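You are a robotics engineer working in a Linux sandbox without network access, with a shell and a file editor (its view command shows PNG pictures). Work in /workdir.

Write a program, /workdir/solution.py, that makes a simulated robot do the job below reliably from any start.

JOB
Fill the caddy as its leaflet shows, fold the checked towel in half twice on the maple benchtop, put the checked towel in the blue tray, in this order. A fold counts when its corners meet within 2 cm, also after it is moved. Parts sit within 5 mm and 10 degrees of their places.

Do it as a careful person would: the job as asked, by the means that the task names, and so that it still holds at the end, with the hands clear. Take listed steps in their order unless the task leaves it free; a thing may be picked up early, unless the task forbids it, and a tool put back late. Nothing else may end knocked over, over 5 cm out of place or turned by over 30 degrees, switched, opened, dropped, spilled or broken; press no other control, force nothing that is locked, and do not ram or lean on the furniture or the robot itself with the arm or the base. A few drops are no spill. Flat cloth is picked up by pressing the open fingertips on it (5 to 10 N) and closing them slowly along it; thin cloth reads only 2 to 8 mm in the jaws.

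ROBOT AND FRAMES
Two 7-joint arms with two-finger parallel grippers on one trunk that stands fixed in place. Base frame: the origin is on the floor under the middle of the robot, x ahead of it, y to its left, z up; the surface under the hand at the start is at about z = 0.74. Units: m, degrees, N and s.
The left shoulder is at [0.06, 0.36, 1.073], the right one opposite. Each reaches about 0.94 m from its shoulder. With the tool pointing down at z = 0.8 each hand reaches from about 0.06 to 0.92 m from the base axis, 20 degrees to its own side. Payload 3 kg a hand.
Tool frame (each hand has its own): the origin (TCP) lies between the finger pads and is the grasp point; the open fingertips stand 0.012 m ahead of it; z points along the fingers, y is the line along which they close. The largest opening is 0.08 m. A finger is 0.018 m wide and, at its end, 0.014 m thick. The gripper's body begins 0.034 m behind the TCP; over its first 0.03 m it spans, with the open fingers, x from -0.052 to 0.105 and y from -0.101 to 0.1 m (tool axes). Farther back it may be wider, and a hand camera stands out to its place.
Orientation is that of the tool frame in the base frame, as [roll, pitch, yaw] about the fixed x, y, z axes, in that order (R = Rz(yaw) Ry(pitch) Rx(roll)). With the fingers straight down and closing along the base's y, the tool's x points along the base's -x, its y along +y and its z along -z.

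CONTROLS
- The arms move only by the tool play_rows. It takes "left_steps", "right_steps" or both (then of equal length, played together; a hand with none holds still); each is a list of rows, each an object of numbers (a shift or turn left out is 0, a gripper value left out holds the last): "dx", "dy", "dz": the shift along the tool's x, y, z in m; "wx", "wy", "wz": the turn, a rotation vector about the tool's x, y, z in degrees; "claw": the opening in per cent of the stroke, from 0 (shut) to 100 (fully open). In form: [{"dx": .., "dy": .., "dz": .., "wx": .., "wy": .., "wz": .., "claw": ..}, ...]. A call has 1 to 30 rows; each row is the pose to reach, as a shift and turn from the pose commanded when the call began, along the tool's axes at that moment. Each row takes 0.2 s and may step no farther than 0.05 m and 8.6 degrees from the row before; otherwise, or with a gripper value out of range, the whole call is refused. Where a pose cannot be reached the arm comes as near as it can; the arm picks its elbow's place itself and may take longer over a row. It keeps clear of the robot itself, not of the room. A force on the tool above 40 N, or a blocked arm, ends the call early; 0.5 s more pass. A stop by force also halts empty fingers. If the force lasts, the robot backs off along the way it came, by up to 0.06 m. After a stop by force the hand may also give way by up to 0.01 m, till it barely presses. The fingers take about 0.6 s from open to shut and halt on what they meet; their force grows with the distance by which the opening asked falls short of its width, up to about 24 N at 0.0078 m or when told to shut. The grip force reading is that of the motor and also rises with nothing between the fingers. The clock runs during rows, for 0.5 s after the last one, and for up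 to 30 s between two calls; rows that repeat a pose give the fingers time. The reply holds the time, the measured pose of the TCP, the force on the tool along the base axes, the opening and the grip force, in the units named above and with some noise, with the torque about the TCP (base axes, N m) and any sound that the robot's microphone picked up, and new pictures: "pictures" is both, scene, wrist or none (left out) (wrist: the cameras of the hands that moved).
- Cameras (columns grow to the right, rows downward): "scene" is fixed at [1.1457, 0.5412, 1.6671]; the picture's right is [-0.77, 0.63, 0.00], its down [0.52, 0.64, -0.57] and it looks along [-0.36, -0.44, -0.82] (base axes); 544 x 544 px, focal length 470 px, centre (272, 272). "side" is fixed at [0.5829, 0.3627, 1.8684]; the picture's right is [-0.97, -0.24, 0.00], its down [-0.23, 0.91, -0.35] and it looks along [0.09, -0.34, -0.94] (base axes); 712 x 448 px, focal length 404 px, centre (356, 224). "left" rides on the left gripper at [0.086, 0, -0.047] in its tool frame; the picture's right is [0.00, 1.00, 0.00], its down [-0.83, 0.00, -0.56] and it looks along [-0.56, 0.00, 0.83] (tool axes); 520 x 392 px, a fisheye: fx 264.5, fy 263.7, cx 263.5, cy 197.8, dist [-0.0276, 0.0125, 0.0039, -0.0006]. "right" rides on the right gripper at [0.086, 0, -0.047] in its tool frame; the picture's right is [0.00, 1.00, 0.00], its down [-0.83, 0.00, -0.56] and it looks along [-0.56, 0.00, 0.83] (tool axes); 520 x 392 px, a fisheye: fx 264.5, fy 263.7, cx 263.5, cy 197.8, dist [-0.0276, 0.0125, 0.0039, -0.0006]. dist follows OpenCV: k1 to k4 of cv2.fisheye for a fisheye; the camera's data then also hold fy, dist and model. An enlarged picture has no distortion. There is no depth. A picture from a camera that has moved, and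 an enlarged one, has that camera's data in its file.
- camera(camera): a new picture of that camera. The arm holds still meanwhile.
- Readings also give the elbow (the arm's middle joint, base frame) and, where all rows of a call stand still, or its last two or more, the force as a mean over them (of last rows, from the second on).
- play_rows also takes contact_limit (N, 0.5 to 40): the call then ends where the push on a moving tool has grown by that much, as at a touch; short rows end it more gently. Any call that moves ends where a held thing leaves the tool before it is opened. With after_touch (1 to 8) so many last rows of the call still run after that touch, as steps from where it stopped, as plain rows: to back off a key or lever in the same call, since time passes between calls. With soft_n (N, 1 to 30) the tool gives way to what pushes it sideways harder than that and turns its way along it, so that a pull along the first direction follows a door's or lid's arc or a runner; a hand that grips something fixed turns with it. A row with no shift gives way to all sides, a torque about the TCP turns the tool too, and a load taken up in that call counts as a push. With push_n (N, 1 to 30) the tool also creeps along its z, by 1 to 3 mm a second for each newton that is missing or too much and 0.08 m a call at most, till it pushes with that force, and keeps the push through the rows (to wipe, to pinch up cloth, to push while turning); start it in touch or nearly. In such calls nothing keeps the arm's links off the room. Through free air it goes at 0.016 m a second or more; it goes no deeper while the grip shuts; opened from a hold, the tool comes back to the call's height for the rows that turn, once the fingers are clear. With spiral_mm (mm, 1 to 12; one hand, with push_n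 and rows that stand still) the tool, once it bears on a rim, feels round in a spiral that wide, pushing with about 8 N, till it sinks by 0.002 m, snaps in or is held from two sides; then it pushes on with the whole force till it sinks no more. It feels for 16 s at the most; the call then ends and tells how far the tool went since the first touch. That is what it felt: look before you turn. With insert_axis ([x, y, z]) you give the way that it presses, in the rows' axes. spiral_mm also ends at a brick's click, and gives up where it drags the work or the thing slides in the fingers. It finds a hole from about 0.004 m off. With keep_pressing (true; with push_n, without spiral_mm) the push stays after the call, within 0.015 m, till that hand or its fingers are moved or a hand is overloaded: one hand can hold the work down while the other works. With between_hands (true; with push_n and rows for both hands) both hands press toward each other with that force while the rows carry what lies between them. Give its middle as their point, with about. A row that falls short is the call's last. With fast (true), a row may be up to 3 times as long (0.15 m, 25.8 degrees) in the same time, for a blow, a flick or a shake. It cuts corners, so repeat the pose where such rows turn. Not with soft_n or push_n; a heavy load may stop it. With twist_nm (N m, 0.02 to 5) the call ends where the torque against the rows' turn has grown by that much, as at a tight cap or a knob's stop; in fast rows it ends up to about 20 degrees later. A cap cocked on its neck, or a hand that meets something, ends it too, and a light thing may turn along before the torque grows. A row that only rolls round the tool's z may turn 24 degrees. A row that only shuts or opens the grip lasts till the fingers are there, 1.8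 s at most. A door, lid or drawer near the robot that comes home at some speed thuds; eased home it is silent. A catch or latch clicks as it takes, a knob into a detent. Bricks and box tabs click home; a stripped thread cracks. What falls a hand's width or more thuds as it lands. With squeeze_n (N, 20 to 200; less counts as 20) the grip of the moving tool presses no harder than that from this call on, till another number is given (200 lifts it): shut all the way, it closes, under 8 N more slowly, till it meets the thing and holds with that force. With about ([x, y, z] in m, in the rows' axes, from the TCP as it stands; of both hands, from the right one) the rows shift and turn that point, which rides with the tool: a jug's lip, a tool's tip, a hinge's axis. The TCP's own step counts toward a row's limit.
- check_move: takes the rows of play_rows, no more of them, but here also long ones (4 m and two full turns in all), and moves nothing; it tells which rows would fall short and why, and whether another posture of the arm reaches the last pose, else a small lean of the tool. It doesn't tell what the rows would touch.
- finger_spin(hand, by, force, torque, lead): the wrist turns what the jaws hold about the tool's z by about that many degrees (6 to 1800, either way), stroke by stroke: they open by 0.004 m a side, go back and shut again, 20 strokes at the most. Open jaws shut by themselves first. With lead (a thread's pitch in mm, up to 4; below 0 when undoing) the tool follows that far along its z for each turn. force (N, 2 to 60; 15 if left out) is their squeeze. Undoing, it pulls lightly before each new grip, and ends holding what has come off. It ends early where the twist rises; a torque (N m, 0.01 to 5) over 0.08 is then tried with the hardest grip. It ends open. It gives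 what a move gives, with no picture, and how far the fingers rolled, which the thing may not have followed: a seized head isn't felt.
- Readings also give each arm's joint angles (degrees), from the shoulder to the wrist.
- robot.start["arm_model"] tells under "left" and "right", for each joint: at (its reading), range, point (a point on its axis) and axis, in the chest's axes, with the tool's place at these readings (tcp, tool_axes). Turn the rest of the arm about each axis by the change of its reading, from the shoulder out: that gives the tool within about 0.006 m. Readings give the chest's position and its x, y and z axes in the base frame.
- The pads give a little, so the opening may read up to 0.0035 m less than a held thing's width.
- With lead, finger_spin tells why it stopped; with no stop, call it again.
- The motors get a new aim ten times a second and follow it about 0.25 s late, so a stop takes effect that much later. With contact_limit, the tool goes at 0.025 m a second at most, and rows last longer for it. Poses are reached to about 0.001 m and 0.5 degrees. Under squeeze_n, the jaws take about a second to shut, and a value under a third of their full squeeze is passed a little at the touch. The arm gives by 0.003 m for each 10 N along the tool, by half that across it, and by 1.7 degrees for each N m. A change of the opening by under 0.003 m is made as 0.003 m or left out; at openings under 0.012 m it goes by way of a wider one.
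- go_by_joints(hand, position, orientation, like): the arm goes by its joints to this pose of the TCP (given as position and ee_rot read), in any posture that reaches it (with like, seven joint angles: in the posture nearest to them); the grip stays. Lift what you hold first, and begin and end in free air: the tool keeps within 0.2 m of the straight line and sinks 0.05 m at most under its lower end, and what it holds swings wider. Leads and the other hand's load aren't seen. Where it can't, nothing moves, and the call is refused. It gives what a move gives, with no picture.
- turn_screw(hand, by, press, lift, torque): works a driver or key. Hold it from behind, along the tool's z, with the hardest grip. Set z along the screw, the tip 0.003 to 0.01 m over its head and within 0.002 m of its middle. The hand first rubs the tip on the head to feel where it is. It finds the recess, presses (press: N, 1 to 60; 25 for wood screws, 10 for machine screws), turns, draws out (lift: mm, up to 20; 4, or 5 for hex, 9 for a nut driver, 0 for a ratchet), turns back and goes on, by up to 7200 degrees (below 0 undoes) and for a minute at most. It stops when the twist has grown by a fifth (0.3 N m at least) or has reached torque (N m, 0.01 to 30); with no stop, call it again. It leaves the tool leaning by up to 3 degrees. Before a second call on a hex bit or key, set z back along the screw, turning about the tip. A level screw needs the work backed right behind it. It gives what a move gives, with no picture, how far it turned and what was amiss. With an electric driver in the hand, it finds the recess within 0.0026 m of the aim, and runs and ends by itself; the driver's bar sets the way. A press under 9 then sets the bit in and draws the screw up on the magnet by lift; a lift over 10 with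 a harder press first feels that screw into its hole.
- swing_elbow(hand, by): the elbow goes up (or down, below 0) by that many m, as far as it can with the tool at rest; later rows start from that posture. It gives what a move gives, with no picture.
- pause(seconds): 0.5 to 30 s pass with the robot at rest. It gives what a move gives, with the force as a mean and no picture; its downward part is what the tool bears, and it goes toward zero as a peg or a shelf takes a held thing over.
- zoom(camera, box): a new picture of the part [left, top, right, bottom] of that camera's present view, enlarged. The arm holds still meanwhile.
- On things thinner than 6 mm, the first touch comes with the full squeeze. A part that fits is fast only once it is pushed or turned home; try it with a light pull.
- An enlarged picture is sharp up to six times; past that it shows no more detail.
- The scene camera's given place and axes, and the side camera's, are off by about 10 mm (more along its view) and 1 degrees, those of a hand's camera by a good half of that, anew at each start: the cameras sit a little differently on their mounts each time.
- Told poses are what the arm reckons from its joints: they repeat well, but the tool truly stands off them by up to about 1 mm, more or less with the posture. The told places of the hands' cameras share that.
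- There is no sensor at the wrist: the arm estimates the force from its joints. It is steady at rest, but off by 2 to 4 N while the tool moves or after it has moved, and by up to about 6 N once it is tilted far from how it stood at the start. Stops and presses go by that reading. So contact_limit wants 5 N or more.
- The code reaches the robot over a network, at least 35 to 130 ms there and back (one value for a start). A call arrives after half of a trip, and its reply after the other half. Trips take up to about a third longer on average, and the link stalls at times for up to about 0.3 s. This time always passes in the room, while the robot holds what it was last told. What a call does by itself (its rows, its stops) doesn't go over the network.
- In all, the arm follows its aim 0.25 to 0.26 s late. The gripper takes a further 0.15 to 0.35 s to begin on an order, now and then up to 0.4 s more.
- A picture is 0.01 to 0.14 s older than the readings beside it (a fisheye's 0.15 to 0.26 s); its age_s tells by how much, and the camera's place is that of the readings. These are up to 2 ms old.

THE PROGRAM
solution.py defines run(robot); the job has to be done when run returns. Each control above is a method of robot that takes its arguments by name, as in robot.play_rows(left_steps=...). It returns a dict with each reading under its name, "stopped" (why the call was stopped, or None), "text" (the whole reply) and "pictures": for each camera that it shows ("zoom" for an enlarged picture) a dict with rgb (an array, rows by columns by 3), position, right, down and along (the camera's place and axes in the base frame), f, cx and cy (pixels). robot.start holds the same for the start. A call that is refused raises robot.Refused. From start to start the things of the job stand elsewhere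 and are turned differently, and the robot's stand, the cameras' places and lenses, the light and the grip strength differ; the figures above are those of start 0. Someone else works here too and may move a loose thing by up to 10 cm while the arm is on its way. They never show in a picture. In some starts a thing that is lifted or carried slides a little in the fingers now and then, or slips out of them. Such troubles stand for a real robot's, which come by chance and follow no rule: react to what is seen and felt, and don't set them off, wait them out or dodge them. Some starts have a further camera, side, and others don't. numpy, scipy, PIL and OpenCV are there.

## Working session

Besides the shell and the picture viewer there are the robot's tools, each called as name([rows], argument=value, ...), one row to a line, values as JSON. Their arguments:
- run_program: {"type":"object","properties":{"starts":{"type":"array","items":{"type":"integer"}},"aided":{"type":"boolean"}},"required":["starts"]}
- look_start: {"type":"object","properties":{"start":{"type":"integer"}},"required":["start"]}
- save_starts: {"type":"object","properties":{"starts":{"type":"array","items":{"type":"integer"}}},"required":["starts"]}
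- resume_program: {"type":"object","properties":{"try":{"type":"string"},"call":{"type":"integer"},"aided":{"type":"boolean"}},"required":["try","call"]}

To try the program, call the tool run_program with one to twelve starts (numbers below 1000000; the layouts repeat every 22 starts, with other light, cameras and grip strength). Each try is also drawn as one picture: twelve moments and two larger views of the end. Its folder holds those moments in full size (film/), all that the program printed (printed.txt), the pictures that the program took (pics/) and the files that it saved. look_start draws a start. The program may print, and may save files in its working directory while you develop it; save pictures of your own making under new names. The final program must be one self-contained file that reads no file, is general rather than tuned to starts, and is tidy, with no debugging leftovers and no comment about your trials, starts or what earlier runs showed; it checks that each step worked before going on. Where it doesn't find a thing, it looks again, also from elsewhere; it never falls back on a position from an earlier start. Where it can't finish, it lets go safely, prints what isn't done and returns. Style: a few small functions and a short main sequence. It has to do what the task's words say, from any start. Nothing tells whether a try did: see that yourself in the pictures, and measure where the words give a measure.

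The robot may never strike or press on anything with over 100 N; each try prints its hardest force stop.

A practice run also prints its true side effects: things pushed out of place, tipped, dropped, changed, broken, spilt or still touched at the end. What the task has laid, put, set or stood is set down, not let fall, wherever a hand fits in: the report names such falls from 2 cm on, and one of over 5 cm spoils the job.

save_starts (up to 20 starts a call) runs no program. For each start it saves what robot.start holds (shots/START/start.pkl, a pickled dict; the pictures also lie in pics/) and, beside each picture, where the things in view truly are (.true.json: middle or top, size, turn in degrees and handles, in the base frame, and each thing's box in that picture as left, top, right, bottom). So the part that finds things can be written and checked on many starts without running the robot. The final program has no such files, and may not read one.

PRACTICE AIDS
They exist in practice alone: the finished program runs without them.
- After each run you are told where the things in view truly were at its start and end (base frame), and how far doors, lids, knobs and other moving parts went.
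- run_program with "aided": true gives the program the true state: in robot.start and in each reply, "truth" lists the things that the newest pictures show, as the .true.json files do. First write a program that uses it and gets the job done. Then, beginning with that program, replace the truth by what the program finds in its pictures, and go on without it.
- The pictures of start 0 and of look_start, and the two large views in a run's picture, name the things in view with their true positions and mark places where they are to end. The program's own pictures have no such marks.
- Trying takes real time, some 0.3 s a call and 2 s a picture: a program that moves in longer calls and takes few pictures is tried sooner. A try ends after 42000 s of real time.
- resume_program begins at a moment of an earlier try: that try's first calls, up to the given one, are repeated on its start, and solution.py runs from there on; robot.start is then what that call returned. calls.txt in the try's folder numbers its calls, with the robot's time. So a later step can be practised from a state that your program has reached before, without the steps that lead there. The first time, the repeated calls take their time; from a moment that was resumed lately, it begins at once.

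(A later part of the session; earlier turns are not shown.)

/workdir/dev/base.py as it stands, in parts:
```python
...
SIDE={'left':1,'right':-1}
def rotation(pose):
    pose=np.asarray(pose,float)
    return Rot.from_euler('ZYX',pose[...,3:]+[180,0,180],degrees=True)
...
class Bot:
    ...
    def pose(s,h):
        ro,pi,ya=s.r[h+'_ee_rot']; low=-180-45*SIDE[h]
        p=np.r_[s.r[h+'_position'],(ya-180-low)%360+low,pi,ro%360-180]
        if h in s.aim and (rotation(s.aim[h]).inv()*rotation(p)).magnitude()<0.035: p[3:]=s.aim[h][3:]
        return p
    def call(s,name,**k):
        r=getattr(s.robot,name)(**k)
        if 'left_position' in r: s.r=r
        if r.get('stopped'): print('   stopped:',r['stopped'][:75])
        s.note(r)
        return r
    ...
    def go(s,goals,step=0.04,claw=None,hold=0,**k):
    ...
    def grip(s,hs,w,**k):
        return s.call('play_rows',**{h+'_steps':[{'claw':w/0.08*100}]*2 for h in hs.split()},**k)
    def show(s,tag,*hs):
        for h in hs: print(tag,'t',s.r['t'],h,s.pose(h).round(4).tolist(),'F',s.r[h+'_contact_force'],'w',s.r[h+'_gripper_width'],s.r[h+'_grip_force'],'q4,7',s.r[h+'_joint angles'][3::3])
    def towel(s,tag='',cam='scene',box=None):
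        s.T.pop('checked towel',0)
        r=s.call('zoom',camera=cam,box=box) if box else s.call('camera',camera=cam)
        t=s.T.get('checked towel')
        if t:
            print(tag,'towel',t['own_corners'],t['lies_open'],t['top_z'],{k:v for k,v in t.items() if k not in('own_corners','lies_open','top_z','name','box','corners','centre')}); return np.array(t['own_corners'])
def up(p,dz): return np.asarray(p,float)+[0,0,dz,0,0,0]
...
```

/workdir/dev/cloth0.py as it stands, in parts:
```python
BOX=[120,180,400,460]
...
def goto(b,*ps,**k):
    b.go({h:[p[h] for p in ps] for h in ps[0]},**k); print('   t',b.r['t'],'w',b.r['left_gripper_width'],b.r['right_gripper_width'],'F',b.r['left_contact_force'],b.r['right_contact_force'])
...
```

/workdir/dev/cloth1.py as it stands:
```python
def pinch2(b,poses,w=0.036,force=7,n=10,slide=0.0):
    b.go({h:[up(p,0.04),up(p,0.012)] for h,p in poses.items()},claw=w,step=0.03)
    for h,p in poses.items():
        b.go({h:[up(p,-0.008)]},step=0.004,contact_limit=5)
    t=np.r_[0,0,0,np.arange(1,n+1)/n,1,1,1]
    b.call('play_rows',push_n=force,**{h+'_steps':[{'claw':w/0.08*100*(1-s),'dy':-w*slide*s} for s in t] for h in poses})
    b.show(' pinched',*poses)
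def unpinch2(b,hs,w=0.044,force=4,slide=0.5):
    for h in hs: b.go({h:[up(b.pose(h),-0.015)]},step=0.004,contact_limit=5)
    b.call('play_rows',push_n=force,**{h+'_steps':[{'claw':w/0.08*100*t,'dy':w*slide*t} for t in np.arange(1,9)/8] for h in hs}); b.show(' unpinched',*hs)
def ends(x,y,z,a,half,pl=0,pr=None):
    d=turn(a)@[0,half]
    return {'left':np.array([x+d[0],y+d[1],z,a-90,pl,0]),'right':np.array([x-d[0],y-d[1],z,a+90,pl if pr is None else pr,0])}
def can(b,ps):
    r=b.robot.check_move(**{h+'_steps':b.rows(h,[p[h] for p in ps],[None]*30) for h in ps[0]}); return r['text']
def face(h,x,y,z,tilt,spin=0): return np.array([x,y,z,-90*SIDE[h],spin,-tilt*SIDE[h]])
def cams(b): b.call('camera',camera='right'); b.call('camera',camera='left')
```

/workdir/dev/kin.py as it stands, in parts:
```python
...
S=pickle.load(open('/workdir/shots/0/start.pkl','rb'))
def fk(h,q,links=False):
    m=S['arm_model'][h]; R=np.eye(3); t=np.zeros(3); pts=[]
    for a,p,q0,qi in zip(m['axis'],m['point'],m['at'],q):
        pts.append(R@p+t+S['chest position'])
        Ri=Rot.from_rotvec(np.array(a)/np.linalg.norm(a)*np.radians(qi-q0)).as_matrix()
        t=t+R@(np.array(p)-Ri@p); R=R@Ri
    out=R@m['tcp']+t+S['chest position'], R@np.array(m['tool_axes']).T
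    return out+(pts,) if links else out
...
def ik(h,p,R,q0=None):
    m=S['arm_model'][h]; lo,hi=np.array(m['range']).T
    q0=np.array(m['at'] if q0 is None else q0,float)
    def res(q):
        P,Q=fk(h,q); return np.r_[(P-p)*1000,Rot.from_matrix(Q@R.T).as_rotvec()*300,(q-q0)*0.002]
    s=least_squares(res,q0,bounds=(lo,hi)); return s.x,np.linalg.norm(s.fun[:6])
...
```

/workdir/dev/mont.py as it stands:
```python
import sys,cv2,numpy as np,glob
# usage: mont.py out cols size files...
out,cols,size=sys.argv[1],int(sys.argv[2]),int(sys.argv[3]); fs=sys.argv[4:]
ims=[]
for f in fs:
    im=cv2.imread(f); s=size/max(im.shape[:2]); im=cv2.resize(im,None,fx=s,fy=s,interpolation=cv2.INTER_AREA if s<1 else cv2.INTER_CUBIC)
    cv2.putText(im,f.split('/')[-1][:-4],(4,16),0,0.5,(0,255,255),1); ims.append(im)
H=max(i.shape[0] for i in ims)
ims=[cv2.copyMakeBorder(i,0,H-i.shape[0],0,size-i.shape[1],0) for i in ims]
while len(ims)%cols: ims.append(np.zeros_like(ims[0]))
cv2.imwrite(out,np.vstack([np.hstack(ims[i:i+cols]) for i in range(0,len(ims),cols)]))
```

resume_program(try="030_start0", call=142, aided=true)

```text
start 0: the program ran to its end; ended at 203 s after 2 calls; force stops 0; side effects: side towel is still touched; picture: runs/031_start0/film.png
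truly, at the start (base frame, m): seasoning caddy middle [0.854, -0.351, 0.753], turned -96.0 degrees; wholegrain mustard pot middle [0.711, -0.284, 0.778], turned -96.0 degrees; cayenne tin middle [0.701, -0.11, 0.779], turned -48.0 degrees; cornstarch shaker middle [0.715, -0.362, 0.783], turned -67.0 degrees; small salt shaker middle [0.79, -0.112, 0.774], turned -52.0 degrees; tablespoon scoop middle [0.592, -0.322, 0.75], turned -74.0 degrees; teaspoon scoop middle [0.576, -0.168, 0.748], turned -74.0 degrees; checked towel middle [0.767, 0.066, 0.745], its own corners [[0.588, 0.21, 0.744], [0.809, 0.107, 0.763], [0.916, -0.11, 0.741], [0.9, 0.207, 0.741]], 65% lying open; maple benchtop top [0.93, 0.0, 0.74], turned -90.0 degrees; linen tray top [0.786, 0.396, 0.744], turned -85.0 degrees; blue tray middle [0.786, 0.396, 0.75], turned -85.0 degrees
truly, at the end (base frame, m): seasoning caddy middle [0.854, -0.351, 0.753], turned -96.0 degrees; wholegrain mustard pot middle [0.891, -0.264, 0.784], turned -88.0 degrees; cayenne tin middle [0.887, -0.328, 0.785], turned -95.0 degrees; cornstarch shaker middle [0.882, -0.389, 0.789], turned -65.0 degrees; small salt shaker middle [0.875, -0.454, 0.78], turned -45.0 degrees; tablespoon scoop middle [0.542, -0.371, 0.75], turned -48.0 degrees; teaspoon scoop middle [0.81, -0.409, 0.754], turned -95.0 degrees; checked towel middle [0.626, 0.052, 0.747], its own corners [[0.529, -0.112, 0.741], [0.557, -0.108, 0.793], [0.55, 0.208, 0.788], [0.532, 0.204, 0.741]], 52% lying open; maple benchtop top [0.93, 0.0, 0.74], turned -90.0 degrees; linen tray top [0.786, 0.396, 0.744], turned -85.0 degrees; blue tray middle [0.786, 0.396, 0.75], turned -85.0 degrees
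[0.7, 24.3, 17.8, 134.8, -146.0, 32.7, 65.7] [87.4, 56.6, -50.4, 138.7, 7.2, -29.9, -33.3] [0.1368, -0.0699, 1.203]
right hand would fall short: row 1 (row 1: joint 6 at its end (1 is at the shoulder); short by 0.033 m and 9.0 degrees; another posture of the arm reaches the last pose)
SHORT left [  0.53     0.1926   0.768  -90.       0.     -65.    ] [  0.5475   0.1926   0.7894 -90.       0.     -57.6   ] [0.36102496]
SHORT right [ 0.5346 -0.0922  0.768  90.      0.     65.    ] [ 0.5534 -0.092   0.7959 89.6    -0.2    55.3   ] [0.40019223]
t: 202.9
left_position: [0.5475, 0.1926, 0.7894]
left_ee_rot: [122.4, 0.0, 90.0]
left_contact_force: [1.7, 0.6, -2.2]
left_torque: [-0.13, -0.38, -0.09]
left_gripper_width: 0.002
left_grip_force: 23.9
left_joint angles: [2.4, 26.8, 18.9, 140.3, -151.3, 48.0, 73.1]
left_elbow: [0.2711, 0.324, 1.32]
right_position: [0.5534, -0.092, 0.7959]
right_ee_rot: [-124.7, -0.2, -90.4]
right_contact_force: [-0.9, 1.0, 1.5]
right_torque: [-0.2, 0.2, 0.23]
right_gripper_width: 0.002
right_grip_force: 24.0
right_joint angles: [99.5, 74.3, -60.8, 139.5, -5.2, -32.6, -4.3]
right_elbow: [0.0788, -0.037, 1.1201]
right hand out of reach, approached as far as the arm can: row 3 (row 3: joint 6 at its end (1 is at the shoulder); short by 0.007 m and 2.0 degrees)
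left joints allow a turn about the tool's z of: [330.0, -90.0]
right joints allow a turn about the tool's z of: [150.0, -220.0]
chest position: [0.0, -0.0003, 1.0728]
chest axes: [[1.0, 0.0, 0.0], [0.0, 1.0, 0.0], [0.0, 0.0, 1.0]]
```

```bash
cd /workdir; cat > dev/k2.py <<'E'
import sys; sys.path.insert(0,'dev')
from kin import *
exec(open('dev/base.py').read())
def face(h,x,y,z,tilt,spin=0): return np.array([x,y,z,-90*SIDE[h],spin,-tilt*SIDE[h]])
def sols(h,pose,n=60):
    m=S['arm_model'][h]; lo,hi=np.array(m['range']).T; rng=np.random.default_rng(0); out=[]
    for i in range(n):
        q,e=ik(h,pose[:3],rotation(pose).as_matrix(),rng.uniform(lo*0.8+hi*0.2,lo*0.2+hi*0.8))
        if e<0.5 and q[1]>-10: out.append(np.r_[q,fk(h,q,True)[2][3]])
    out=np.array(out); return out[np.argsort(out[:,8])]
np.set_printoptions(precision=2,suppress=True,linewidth=150)
if __name__=='__main__':
  for h,y,t in(('right',-0.09,45),('left',0.196,45),('right',-0.09,90)):
    print(h,t); o=sols(h,face(h,0.516,y,0.75,t),70)
    for r in o[::2]: print(r[:7].round(0),r[7:])
E
python dev/k2.py
```

```text
right 45
[ -42.   79.   64.  138. -148.   76.   22.] [ 0.34 -0.52  1.1 ]
[ -34.   64.   60.  136. -141.   67.   33.] [ 0.35 -0.47  1.17]
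[ -32.   62.   59.  136. -141.   66.   34.] [ 0.35 -0.46  1.18]
[ -27.   55.   55.  135. -138.   61.   39.] [ 0.35 -0.43  1.21]
[ -22.   51.   51.  134. -136.   57.   43.] [ 0.34 -0.41  1.23]
[ -18.   47.   48.  134. -135.   54.   46.] [ 0.34 -0.39  1.25]
[ -17.   46.   46.  133. -135.   53.   47.] [ 0.33 -0.38  1.25]
[ -10.   42.   41.  133. -134.   50.   51.] [ 0.32 -0.35  1.26]
[  -5.   40.   36.  132. -133.   47.   53.] [ 0.32 -0.34  1.27]
[  -3.   39.   35.  132. -133.   46.   54.] [ 0.31 -0.33  1.28]
[  -2.   38.   33.  132. -132.   45.   55.] [ 0.31 -0.32  1.28]
[  12.   35.   20.  131. -131.   39.   61.] [ 0.29 -0.28  1.29]
[  14.   34.   19.  130. -131.   38.   62.] [ 0.29 -0.28  1.29]
[  20.   33.   12.  130. -131.   36.   65.] [ 0.28 -0.26  1.29]
[  25.   33.    8.  130. -131.   34.   67.] [ 0.27 -0.25  1.29]
[  29.   33.    4.  129. -131.   33.   69.] [ 0.27 -0.24  1.29]
[  39.   33.   -6.  128. -132.   29.   73.] [ 0.25 -0.21  1.29]
[  47.   34.  -13.  127. -132.   26.   77.] [ 0.24 -0.2   1.29]
[ 80.  55. -34. 139.  23. -33. -48.] [ 0.16 -0.08  1.2 ]
[ 80.  55. -34. 139.  23. -33. -48.] [ 0.16 -0.08  1.2 ]
[ 80.  55. -34. 139.  23. -33. -48.] [ 0.16 -0.08  1.2 ]
[ 80.  55. -34. 139.  23. -33. -48.] [ 0.16 -0.08  1.2 ]
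[ 80.  55. -34. 139.  23. -33. -48.] [ 0.16 -0.08  1.2 ]
[ 80.  55. -34. 139.  23. -33. -48.] [ 0.16 -0.08  1.2 ]
[ 81.  56. -36. 139.  21. -33. -45.] [ 0.15 -0.07  1.2 ]
[ 86.  59. -42. 140.  12. -31. -33.] [ 0.14 -0.06  1.18]
[ 91.  63. -48. 141.   1. -31. -20.] [ 0.12 -0.05  1.17]
[ 96.  69. -56. 140. -15. -32.  -1.] [ 0.1  -0.04  1.14]
left 45
[ 110.   82.  -57.  135.  154.   28. -152.] [0.01 0.04 1.07]
[  28.   29.   -6.  136. -151.   31.   84.] [0.26 0.26 1.31]
[  18.   29.    3.  137. -150.   33.   78.] [0.27 0.29 1.31]
[  10.   29.   10.  138. -149.   35.   74.] [0.28 0.31 1.31]
[   7.   30.   13.  138. -149.   36.   72.] [0.28 0.31 1.31]
[  -5.   31.   24.  139. -148.   39.   66.] [0.29 0.35 1.3 ]
[  -8.   32.   26.  139. -148.   39.   65.] [0.29 0.36 1.3 ]
[ -22.   37.   38.  140. -147.   44.   56.] [0.3  0.4  1.29]
[ -28.   40.   43.  141. -147.   46.   52.] [0.31 0.43 1.28]
[ -31.   42.   45.  141. -147.   48.   50.] [0.31 0.44 1.27]
[ -41.   49.   52.  142. -148.   53.   42.] [0.31 0.49 1.24]
[ -42.   50.   53.  142. -149.   54.   40.] [0.31 0.5  1.24]
[ -52.   62.   59.  144. -151.   60.   29.] [0.3  0.55 1.18]
[ -54.   64.   59.  144. -152.   61.   27.] [0.3  0.56 1.17]
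[ -60.   75.   62.  145. -155.   67.   18.] [0.28 0.6  1.12]
right 90
[-42.  99.  48. 135. 147. 103.  22.] [ 0.33 -0.52  0.97]
[-42.  99.  48. 135. 147. 103.  22.] [ 0.33 -0.52  0.97]
[-37.  94.  48. 135. 152. 106.  26.] [ 0.34 -0.5   1.  ]
[  -2.   61.   36.  136. -164.  111.   64.] [ 0.37 -0.32  1.17]
[  -2.   61.   36.  136. -164.  111.   64.] [ 0.37 -0.32  1.17]
[   3.   58.   33.  136. -159.  109.   68.] [ 0.36 -0.3   1.18]
[  15.   53.   25.  135. -150.  105.   76.] [ 0.34 -0.25  1.2 ]
[  22.   51.   20.  135. -146.  102.   79.] [ 0.32 -0.22  1.21]
[  37.   48.    8.  133. -137.   95.   86.] [ 0.28 -0.17  1.22]
[  45.   48.    2.  133. -134.   92.   90.] [ 0.26 -0.15  1.22]
[  49.   48.   -2.  133. -132.   89.   91.] [ 0.25 -0.14  1.22]
[  56.   49.   -7.  132. -129.   86.   93.] [ 0.23 -0.13  1.22]
[  60.   49.  -10.  132. -127.   84.   95.] [ 0.22 -0.12  1.22]
[  63.   50.  -13.  132. -126.   82.   96.] [ 0.21 -0.11  1.22]
[  66.   50.  -16.  131. -124.   80.   97.] [ 0.2  -0.1   1.21]
[  82.   56.  -29.  130. -118.   70.  103.] [ 0.14 -0.07  1.19]
[  87.   58.  -32.  130. -116.   66.  104.] [ 0.12 -0.06  1.18]
[  90.   60.  -35.  129. -114.   64.  105.] [ 0.11 -0.05  1.17]
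```

```bash
cd /workdir
cat >> dev/cloth1.py <<'E'
def joints(b,h,p,like):
    p=np.asarray(p,float); b.aim[h]=p
    return b.call('go_by_joints',hand=h,position=p[:3].tolist(),orientation=rotation(p).as_euler('xyz',degrees=True).tolist(),like=like)
def post(b,tag=''): print(tag,b.r['t'],*[(np.round(b.r[h+'_joint angles']).astype(int).tolist(),np.round(b.r[h+'_elbow'],2).tolist()) for h in SIDE])
E
cat > dev/e27.py <<'E'
def run(robot):
    b=Bot(robot); Y={'left':0.196,'right':-0.09}
    P=lambda x,z,t:{h:face(h,x,Y[h],z,t) for h in SIDE}
    b.go({'right':[[0.6,-0.3,1.0,0,0,0]]})
    for like in ([-45,65,60,140,-145,65,30],[-20,50,50,135,-135,55,45]):
        for h in SIDE: joints(b,h,face(h,0.48,Y[h],0.85,50),like); post(b,'j')
        for w in [(0.47,0.76,75),(0.5,0.745,80),(0.53,0.80,60),(0.55,0.95,20),(0.48,1.13,0),(0.48,0.93,0),(0.62,0.90,0),(0.78,0.86,5),(0.845,0.84,15),(0.785,0.89,5),(0.69,0.92,0),(0.625,0.865,25),(0.565,0.81,50),(0.52,0.77,65),(0.48,0.85,50)]:
            b.go({h:[p] for h,p in P(*w).items()},step=0.03); post(b,w)
E
cat dev/base.py dev/cloth0.py dev/cloth1.py dev/e27.py > solution.py
```

```text
(no output)
```

resume_program(try="006_start0", call=87)

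```text
start 0: the program ran to its end; ended at 178 s after 35 calls; force stops 0; side effects: none; picture: runs/032_start0/film.png
truly, at the start (base frame, m): seasoning caddy middle [0.854, -0.351, 0.753], turned -96.0 degrees; wholegrain mustard pot middle [0.711, -0.284, 0.778], turned -96.0 degrees; cayenne tin middle [0.701, -0.11, 0.779], turned -48.0 degrees; cornstarch shaker middle [0.715, -0.362, 0.783], turned -67.0 degrees; small salt shaker middle [0.79, -0.112, 0.774], turned -52.0 degrees; tablespoon scoop middle [0.592, -0.322, 0.75], turned -74.0 degrees; teaspoon scoop middle [0.576, -0.168, 0.748], turned -74.0 degrees; checked towel middle [0.767, 0.066, 0.745], its own corners [[0.588, 0.21, 0.744], [0.809, 0.107, 0.763], [0.916, -0.11, 0.741], [0.9, 0.207, 0.741]], 65% lying open; maple benchtop top [0.93, 0.0, 0.74], turned -90.0 degrees; linen tray top [0.786, 0.396, 0.744], turned -85.0 degrees; blue tray middle [0.786, 0.396, 0.75], turned -85.0 degrees
truly, at the end (base frame, m): seasoning caddy middle [0.854, -0.351, 0.753], turned -96.0 degrees; wholegrain mustard pot middle [0.891, -0.264, 0.784], turned -88.0 degrees; cayenne tin middle [0.887, -0.328, 0.785], turned -95.0 degrees; cornstarch shaker middle [0.882, -0.389, 0.789], turned -65.0 degrees; small salt shaker middle [0.875, -0.454, 0.78], turned -45.0 degrees; tablespoon scoop middle [0.542, -0.371, 0.75], turned -48.0 degrees; teaspoon scoop middle [0.81, -0.409, 0.754], turned -95.0 degrees; checked towel middle [0.767, 0.066, 0.745], its own corners [[0.588, 0.21, 0.744], [0.809, 0.107, 0.763], [0.916, -0.11, 0.741], [0.9, 0.207, 0.741]], 65% lying open; maple benchtop top [0.93, 0.0, 0.74], turned -90.0 degrees; linen tray top [0.786, 0.396, 0.744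], turned -85.0 degrees; blue tray middle [0.786, 0.396, 0.75], turned -85.0 degrees
 -131, 44, 48], [0.3, -0.35, 1.3])
(0.52, 0.77, 65) 148.3 ([22, 29, 4, 145, -152, 60, 85], [0.27, 0.27, 1.31]) ([-2, 41, 37, 138, -144, 71, 65], [0.32, -0.32, 1.27])
(0.48, 0.85, 50) 149.4 ([19, 8, 4, 150, -143, 32, 72], [0.18, 0.31, 1.37]) ([-12, 20, 48, 144, -124, 44, 54], [0.23, -0.33, 1.35])
j 152.2 ([-50, 22, 69, 153, -140, 44, 53], [0.21, 0.42, 1.35]) ([-11, 20, 48, 144, -124, 44, 54], [0.23, -0.33, 1.35])
j 153.5 ([-50, 22, 69, 153, -140, 44, 53], [0.21, 0.42, 1.35]) ([-28, 29, 63, 145, -126, 52, 48], [0.26, -0.38, 1.33])
(0.47, 0.76, 75) 154.9 ([-16, 45, 36, 154, -164, 94, 69], [0.33, 0.39, 1.25]) ([-3, 50, 41, 145, -150, 96, 67], [0.35, -0.32, 1.23])
(0.5, 0.745, 80) 155.9 ([-6, 48, 28, 148, -164, 98, 74], [0.34, 0.35, 1.23]) ([5, 52, 33, 139, -151, 97, 70], [0.35, -0.29, 1.21])
(0.53, 0.8, 60) 157.1 ([-12, 27, 33, 145, -152, 54, 69], [0.27, 0.36, 1.32]) ([-9, 36, 43, 138, -139, 62, 58], [0.3, -0.34, 1.29])
(0.55, 0.95, 20) 159.4 ([-19, 0, 36, 145, -20, 16, -54], [0.14, 0.33, 1.39]) ([-35, 15, 64, 133, -49, 30, -23], [0.2, -0.37, 1.37])
(0.48, 1.13, 0) 161.4 ([-6, -21, 24, 130, 9, 69, -76], [0.02, 0.32, 1.39]) ([-76, 26, 118, 121, -24, 73, -39], [0.15, -0.44, 1.38])
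(0.48, 0.93, 0) 163.4 ([-6, -4, 28, 146, 2, 37, -71], [0.12, 0.33, 1.39]) ([-42, 16, 74, 136, -23, 42, -40], [0.19, -0.37, 1.37])
(0.62, 0.9, 0) 165.0 ([-8, 21, 25, 119, -13, 42, -64], [0.25, 0.35, 1.34]) ([-20, 38, 51, 109, -37, 52, -41], [0.3, -0.38, 1.29])
(0.78, 0.86, 5) 167.0 ([-2, 47, 19, 83, -20, 48, -66], [0.35, 0.34, 1.23]) ([-5, 60, 41, 70, -43, 59, -50], [0.37, -0.33, 1.18])
(0.845, 0.84, 15) 168.3 ([2, 57, 15, 70, -24, 40, -66], [0.37, 0.33, 1.18]) ([1, 70, 36, 54, -47, 53, -53], [0.38, -0.3, 1.12])
(0.785, 0.89, 5) 169.6 ([-2, 45, 19, 82, -19, 51, -67], [0.34, 0.34, 1.24]) ([-5, 59, 42, 68, -42, 63, -51], [0.37, -0.33, 1.18])
(0.69, 0.92, 0) 171.0 ([-6, 30, 23, 103, -14, 50, -66], [0.28, 0.35, 1.31]) ([-16, 45, 49, 92, -38, 60, -46], [0.33, -0.37, 1.26])
(0.625, 0.865, 25) 173.2 ([13, 22, -2, 130, -50, 5, -30], [0.25, 0.32, 1.34]) ([-9, 31, 34, 119, -71, 25, -10], [0.29, -0.35, 1.31])
(0.565, 0.81, 50) 175.8 ([-19, 28, 36, 136, -146, 38, 57], [0.27, 0.38, 1.32]) ([3, 30, 27, 129, -130, 39, 55], [0.28, -0.31, 1.31])
(0.52, 0.77, 65) 177.0 ([-14, 36, 34, 147, -158, 69, 69], [0.3, 0.37, 1.29]) ([10, 36, 27, 137, -141, 66, 70], [0.3, -0.28, 1.28])
(0.48, 0.85, 50) 178.2 ([-21, 11, 44, 151, -141, 35, 66], [0.19, 0.35, 1.37]) ([4, 16, 32, 143, -123, 39, 58], [0.21, -0.3, 1.36])
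```

```bash
cd /workdir; head -17 runs/032_start0/printed.txt
```

```text
j 122.2 ([-64, 47, 77, 156, -142, 60, 33], [0.24, 0.55, 1.27]) ([14, 4, -8, 125, 1, 51, 6], [0.16, -0.35, 1.38])
j 126.2 ([-64, 47, 77, 157, -142, 60, 33], [0.24, 0.55, 1.27]) ([-43, 55, 76, 148, -133, 72, 33], [0.31, -0.49, 1.24])
(0.47, 0.76, 75) 127.7 ([-16, 45, 36, 155, -164, 94, 70], [0.33, 0.39, 1.25]) ([-14, 58, 47, 146, -158, 101, 58], [0.36, -0.37, 1.19])
(0.5, 0.745, 80) 128.7 ([-6, 47, 28, 148, -164, 97, 74], [0.34, 0.35, 1.23]) ([-4, 57, 39, 139, -157, 100, 64], [0.36, -0.33, 1.19])
(0.53, 0.8, 60) 129.9 ([-12, 27, 33, 146, -152, 54, 69], [0.27, 0.36, 1.32]) ([-16, 40, 49, 138, -141, 65, 55], [0.31, -0.37, 1.28])
(0.55, 0.95, 20) 132.1 ([-18, 0, 36, 145, -21, 17, -54], [0.14, 0.34, 1.39]) ([-43, 23, 73, 132, -59, 36, -17], [0.22, -0.4, 1.35])
(0.48, 1.13, 0) 134.1 ([-11, -22, 29, 130, 11, 70, -78], [0.01, 0.31, 1.39]) ([-69, 33, 114, 120, -31, 76, -33], [0.18, -0.47, 1.36])
(0.48, 0.93, 0) 136.1 ([-12, -4, 33, 146, 3, 37, -71], [0.12, 0.33, 1.39]) ([-48, 29, 81, 134, -39, 49, -30], [0.23, -0.43, 1.34])
(0.62, 0.9, 0) 137.7 ([-12, 22, 29, 119, -16, 42, -63], [0.25, 0.36, 1.34]) ([-27, 44, 60, 108, -46, 56, -36], [0.31, -0.41, 1.27])
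(0.78, 0.86, 5) 139.5 ([-4, 48, 22, 83, -23, 49, -65], [0.35, 0.35, 1.23]) ([-9, 64, 48, 69, -50, 62, -48], [0.37, -0.35, 1.16])
(0.845, 0.84, 15) 140.7 ([-1, 58, 18, 70, -27, 41, -64], [0.37, 0.34, 1.18]) ([-1, 73, 43, 52, -55, 56, -51], [0.38, -0.31, 1.11])
(0.785, 0.89, 5) 142.0 ([-4, 46, 22, 81, -22, 52, -65], [0.34, 0.35, 1.24]) ([-9, 62, 50, 68, -50, 65, -49], [0.37, -0.35, 1.17])
(0.69, 0.92, 0) 143.4 ([-9, 30, 27, 103, -17, 50, -65], [0.28, 0.36, 1.31]) ([-20, 50, 57, 91, -45, 64, -42], [0.34, -0.39, 1.24])
(0.625, 0.865, 25) 144.8 ([9, 22, 2, 130, -53, 6, -27], [0.25, 0.33, 1.34]) ([-20, 36, 46, 118, -80, 32, -5], [0.3, -0.38, 1.29])
(0.565, 0.81, 50) 146.9 ([18, 23, 1, 134, -149, 30, 74], [0.25, 0.3, 1.33]) ([-10, 35, 40, 130, -131, 44, 48], [0.3, -0.35, 1.3])
(0.52, 0.77, 65) 148.3 ([22, 29, 4, 145, -152, 60, 85], [0.27, 0.27, 1.31]) ([-2, 41, 37, 138, -144, 71, 65], [0.32, -0.32, 1.27])
(0.48, 0.85, 50) 149.4 ([19, 8, 4, 150, -143, 32, 72], [0.18, 0.31, 1.37]) ([-12, 20, 48, 144, -124, 44, 54], [0.23, -0.33, 1.35])
```

```bash
cd /workdir
cat > dev/cloth2.py <<'E'
OUT=[-40,60,58,140,-145,65,35]
def face(h,x,y,z,tilt,splay=9):
    s=SIDE[h]; t=np.radians(tilt)
    return np.array([x,y,z,s*(splay*np.sin(t)-90),-splay*np.cos(t),-tilt*s])
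def overhang(c): return np.hypot(0.53-c[0],max(0.741-c[2],0))*np.sign(0.53-c[0])
E
cat > dev/e28.py <<'E'
def run(robot):
    b=Bot(robot); t0=time.time(); S=0.016; GX=0.515; K={'left':3,'right':0}
    goto(b,{h:b.pose(h)+[0.012,0,0,0,-15,0] for h in SIDE},step=0.008)
    b.grip('left right',0.04)
    goto(b,{h:up(b.pose(h),0.06) for h in SIDE},step=0.012)
    c=b.towel('0','scene',BOX)
    Y={'left':c[2,1]-S,'right':c[1,1]+S}
    P=lambda x,z,t:{h:face(h,x,Y[h],z,t) for h in SIDE}
    goto(b,P(0.60,0.92,0),claw=0.045)
    for h in SIDE: joints(b,h,face(h,0.48,Y[h],0.85,50),OUT)
    post(b); c=b.towel('0','scene',BOX); cams(b)
    goto(b,P(0.46,0.76,75),P(0.49,0.745,80))
    goto(b,P(GX,0.743,80),step=0.01)
    b.grip('left right',0); b.show('grip',*SIDE)
    c=b.towel('1','scene',BOX); depth={'left':GX-c[2,0],'right':GX-c[1,0]}
    goto(b,P(0.53,0.80,60),P(0.55,0.95,20),P(0.48,1.13,0),step=0.03); post(b)
    goto(b,P(0.48,0.93,0),P(0.62,0.90,0),P(0.78,0.84,10),step=0.025)
    for x in(0.845,0.855,0.865):
        goto(b,P(x,0.80,24),step=0.012); c=b.towel('3','scene',BOX); o=[overhang(c[0]),overhang(c[3])]; print(x,o)
        if np.mean(o)<0.024: break
    goto(b,P(0.78,0.875,10),P(0.685,0.92,0),step=0.02)
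    c=b.towel('peak','scene',BOX); cams(b)
    goto(b,P(0.62,0.865,25),step=0.015); post(b)
    goto(b,P(0.555,0.805,50),step=0.015); post(b)
    c=b.towel('4','scene',BOX)
    G={h:face(h,0.53-overhang(c[K[h]])+depth[h]+0.006-0.004*SIDE[h],Y[h],0.768,65) for h in SIDE}; print(G)
    goto(b,G,step=0.01)
    b.towel('5','scene',BOX); cams(b)
    b.grip('left right',0.012)
    goto(b,{h:b.pose(h)+[-0.035,0,0.01,0,0,0] for h in SIDE},step=0.008)
    c=b.towel('6','scene',BOX); cams(b); post(b)
    print(time.time()-t0,b.r['t'])
E
cat dev/base.py dev/cloth0.py dev/cloth1.py dev/cloth2.py dev/e28.py > solution.py
```

```text
(no output)
```

resume_program(try="028_start0", call=110, aided=true)

```text
start 0: the program ran to its end; ended at 208 s after 36 calls; force stops 0; side effects: none; picture: runs/033_start0/film.png
truly, at the start (base frame, m): seasoning caddy middle [0.854, -0.351, 0.753], turned -96.0 degrees; wholegrain mustard pot middle [0.711, -0.284, 0.778], turned -96.0 degrees; cayenne tin middle [0.701, -0.11, 0.779], turned -48.0 degrees; cornstarch shaker middle [0.715, -0.362, 0.783], turned -67.0 degrees; small salt shaker middle [0.79, -0.112, 0.774], turned -52.0 degrees; tablespoon scoop middle [0.592, -0.322, 0.75], turned -74.0 degrees; teaspoon scoop middle [0.576, -0.168, 0.748], turned -74.0 degrees; checked towel middle [0.767, 0.066, 0.745], its own corners [[0.588, 0.21, 0.744], [0.809, 0.107, 0.763], [0.916, -0.11, 0.741], [0.9, 0.207, 0.741]], 65% lying open; maple benchtop top [0.93, 0.0, 0.74], turned -90.0 degrees; linen tray top [0.786, 0.396, 0.744], turned -85.0 degrees; blue tray middle [0.786, 0.396, 0.75], turned -85.0 degrees
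truly, at the end (base frame, m): seasoning caddy middle [0.854, -0.351, 0.753], turned -96.0 degrees; wholegrain mustard pot middle [0.891, -0.264, 0.784], turned -88.0 degrees; cayenne tin middle [0.887, -0.328, 0.785], turned -95.0 degrees; cornstarch shaker middle [0.882, -0.389, 0.789], turned -65.0 degrees; small salt shaker middle [0.875, -0.454, 0.78], turned -45.0 degrees; tablespoon scoop middle [0.542, -0.371, 0.75], turned -48.0 degrees; teaspoon scoop middle [0.81, -0.409, 0.754], turned -95.0 degrees; checked towel middle [0.604, 0.055, 0.742], its own corners [[0.504, -0.098, 0.717], [0.515, -0.105, 0.736], [0.516, 0.209, 0.743], [0.525, 0.217, 0.74]], 52% lying open; maple benchtop top [0.93, 0.0, 0.74], turned -90.0 degrees; linen tray top [0.786, 0.396, 0.744], turned -85.0 degrees; blue tray middle [0.786, 0.396, 0.75], turned -85.0 degrees
, 0.0, -2.9] [-0.2, -0.1, 2.1]
grip t 183.5 left [0.5162, 0.1946, 0.7439, -81.1367, -1.5628, -80.0] F [1.5, -0.1, 2.2] w 0.002 24.5 q4,7 [144.1, 70.1]
grip t 183.5 right [0.5153, -0.0899, 0.7431, 81.1367, -1.5628, 80.0] F [-0.3, -0.2, 2.8] w 0.002 24.4 q4,7 [134.2, 63.6]
1 towel [[0.806, -0.112, 0.746], [0.514, -0.106, 0.744], [0.51, 0.21, 0.745], [0.817, 0.178, 0.787]] 0.87 0.787 {}
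   t 187.8 w 0.002 0.002 F [0.0, -1.8, -0.8] [-0.3, 2.3, -0.9]
 187.8 ([-24, -23, 43, 127, 7, 73, -76], [0.02, 0.28, 1.39]) ([-56, 38, 109, 114, -40, 89, -27], [0.22, -0.46, 1.34])
   t 192.8 w 0.002 0.002 F [-0.7, -1.1, -0.7] [-1.2, 0.3, -0.2]
   t 194.8 w 0.002 0.002 F [1.5, 0.7, -1.0] [-0.6, 0.0, -1.0]
3 towel [[0.506, -0.098, 0.719], [0.845, -0.105, 0.801], [0.843, 0.21, 0.805], [0.515, 0.217, 0.734]] 0.93 0.806 {}
0.845 [np.float64(0.03255764119219944), np.float64(0.016552945357246864)]
   t 195.8 w 0.002 0.002 F [0.6, 0.6, -1.6] [-0.5, -2.0, -1.1]
3 towel [[0.507, -0.098, 0.736], [0.855, -0.106, 0.801], [0.852, 0.209, 0.805], [0.524, 0.217, 0.739]] 0.94 0.806 {}
0.855 [np.float64(0.023537204591879662), np.float64(0.006324555320336764)]
   t 198.9 w 0.002 0.002 F [1.5, 0.0, -0.5] [-0.3, 0.1, -1.1]
peak towel [[0.508, -0.098, 0.73], [0.684, -0.106, 0.921], [0.686, 0.209, 0.925], [0.525, 0.217, 0.74]] 0.55 0.926 {}
   t 201.1 w 0.002 0.002 F [1.3, -0.2, -0.1] [1.3, 0.3, 1.5]
 201.1 ([-13, 24, 28, 126, -72, 26, -12], [0.26, 0.37, 1.33]) ([-26, 44, 59, 116, -85, 52, -4], [0.32, -0.41, 1.27])
   t 202.9 w 0.002 0.002 F [1.7, -0.1, -1.7] [-0.9, 1.1, 1.1]
 202.9 ([-4, 26, 25, 137, -131, 42, 54], [0.27, 0.34, 1.33]) ([-17, 42, 51, 131, -123, 60, 40], [0.32, -0.37, 1.27])
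4 towel [[0.508, -0.098, 0.73], [0.556, -0.106, 0.806], [0.552, 0.209, 0.808], [0.525, 0.217, 0.74]] 0.53 0.809 {}
{'left': array([  0.53190098,   0.194     ,   0.768     , -81.84322992,
        -3.80356436, -65.        ]), 'right': array([ 0.51640325, -0.09      ,  0.768     , 81.84322992, -3.80356436,
       65.        ])}
   t 204.8 w 0.002 0.002 F [2.0, -0.3, -1.1] [0.2, -1.1, 2.1]
5 towel [[0.509, -0.097, 0.714], [0.516, -0.106, 0.768], [0.527, 0.209, 0.77], [0.525, 0.217, 0.74]] 0.51 0.771 {}
   t 208.0 w 0.0119 0.0119 F [1.9, -0.7, -3.0] [0.8, -0.1, 1.9]
6 towel [[0.504, -0.098, 0.717], [0.515, -0.105, 0.736], [0.516, 0.209, 0.743], [0.525, 0.217, 0.74]] 0.52 0.757 {}
 208.0 ([1, 30, 28, 148, -140, 70, 71], [0.28, 0.32, 1.31]) ([-6, 45, 47, 141, -132, 84, 60], [0.33, -0.33, 1.26])
118.02641296386719 208.0
```

```bash
cd /workdir; head -8 runs/033_start0/printed.txt | cut -c1-200; python dev/mont.py view/m.png 4 440 $(ls runs/033_start0/pics/*.png | sed -n '4,5p;8,11p;13,18p')
```

```text
   t 164.4 w 0.0017 0.0023 F [1.1, 0.1, -1.0] [-0.3, -0.8, -1.7]
   t 167.8 w 0.0399 0.0403 F [1.3, -0.5, -0.7] [0.1, -1.1, -1.6]
0 towel [[0.806, -0.112, 0.746], [0.514, -0.106, 0.735], [0.511, 0.21, 0.735], [0.817, 0.178, 0.787]] 0.87 0.787 {}
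   t 170.6 w 0.0449 0.0452 F [0.8, -0.3, -0.2] [0.1, 0.5, -1.0]
 178.1 ([-56, 42, 78, 155, -130, 67, 35], [0.25, 0.5, 1.3]) ([-35, 49, 74, 145, -122, 77, 36], [0.31, -0.44, 1.26])
0 towel [[0.806, -0.112, 0.746], [0.514, -0.106, 0.735], [0.511, 0.21, 0.735], [0.817, 0.178, 0.787]] 0.87 0.787 {}
   t 180.3 w 0.0449 0.0452 F [1.7, -0.7, -2.4] [0.3, 1.9, 0.6]
   t 181.5 w 0.0449 0.0452 F [0.7, 0.0, -2.9] [-0.2, -0.1, 2.1]
```

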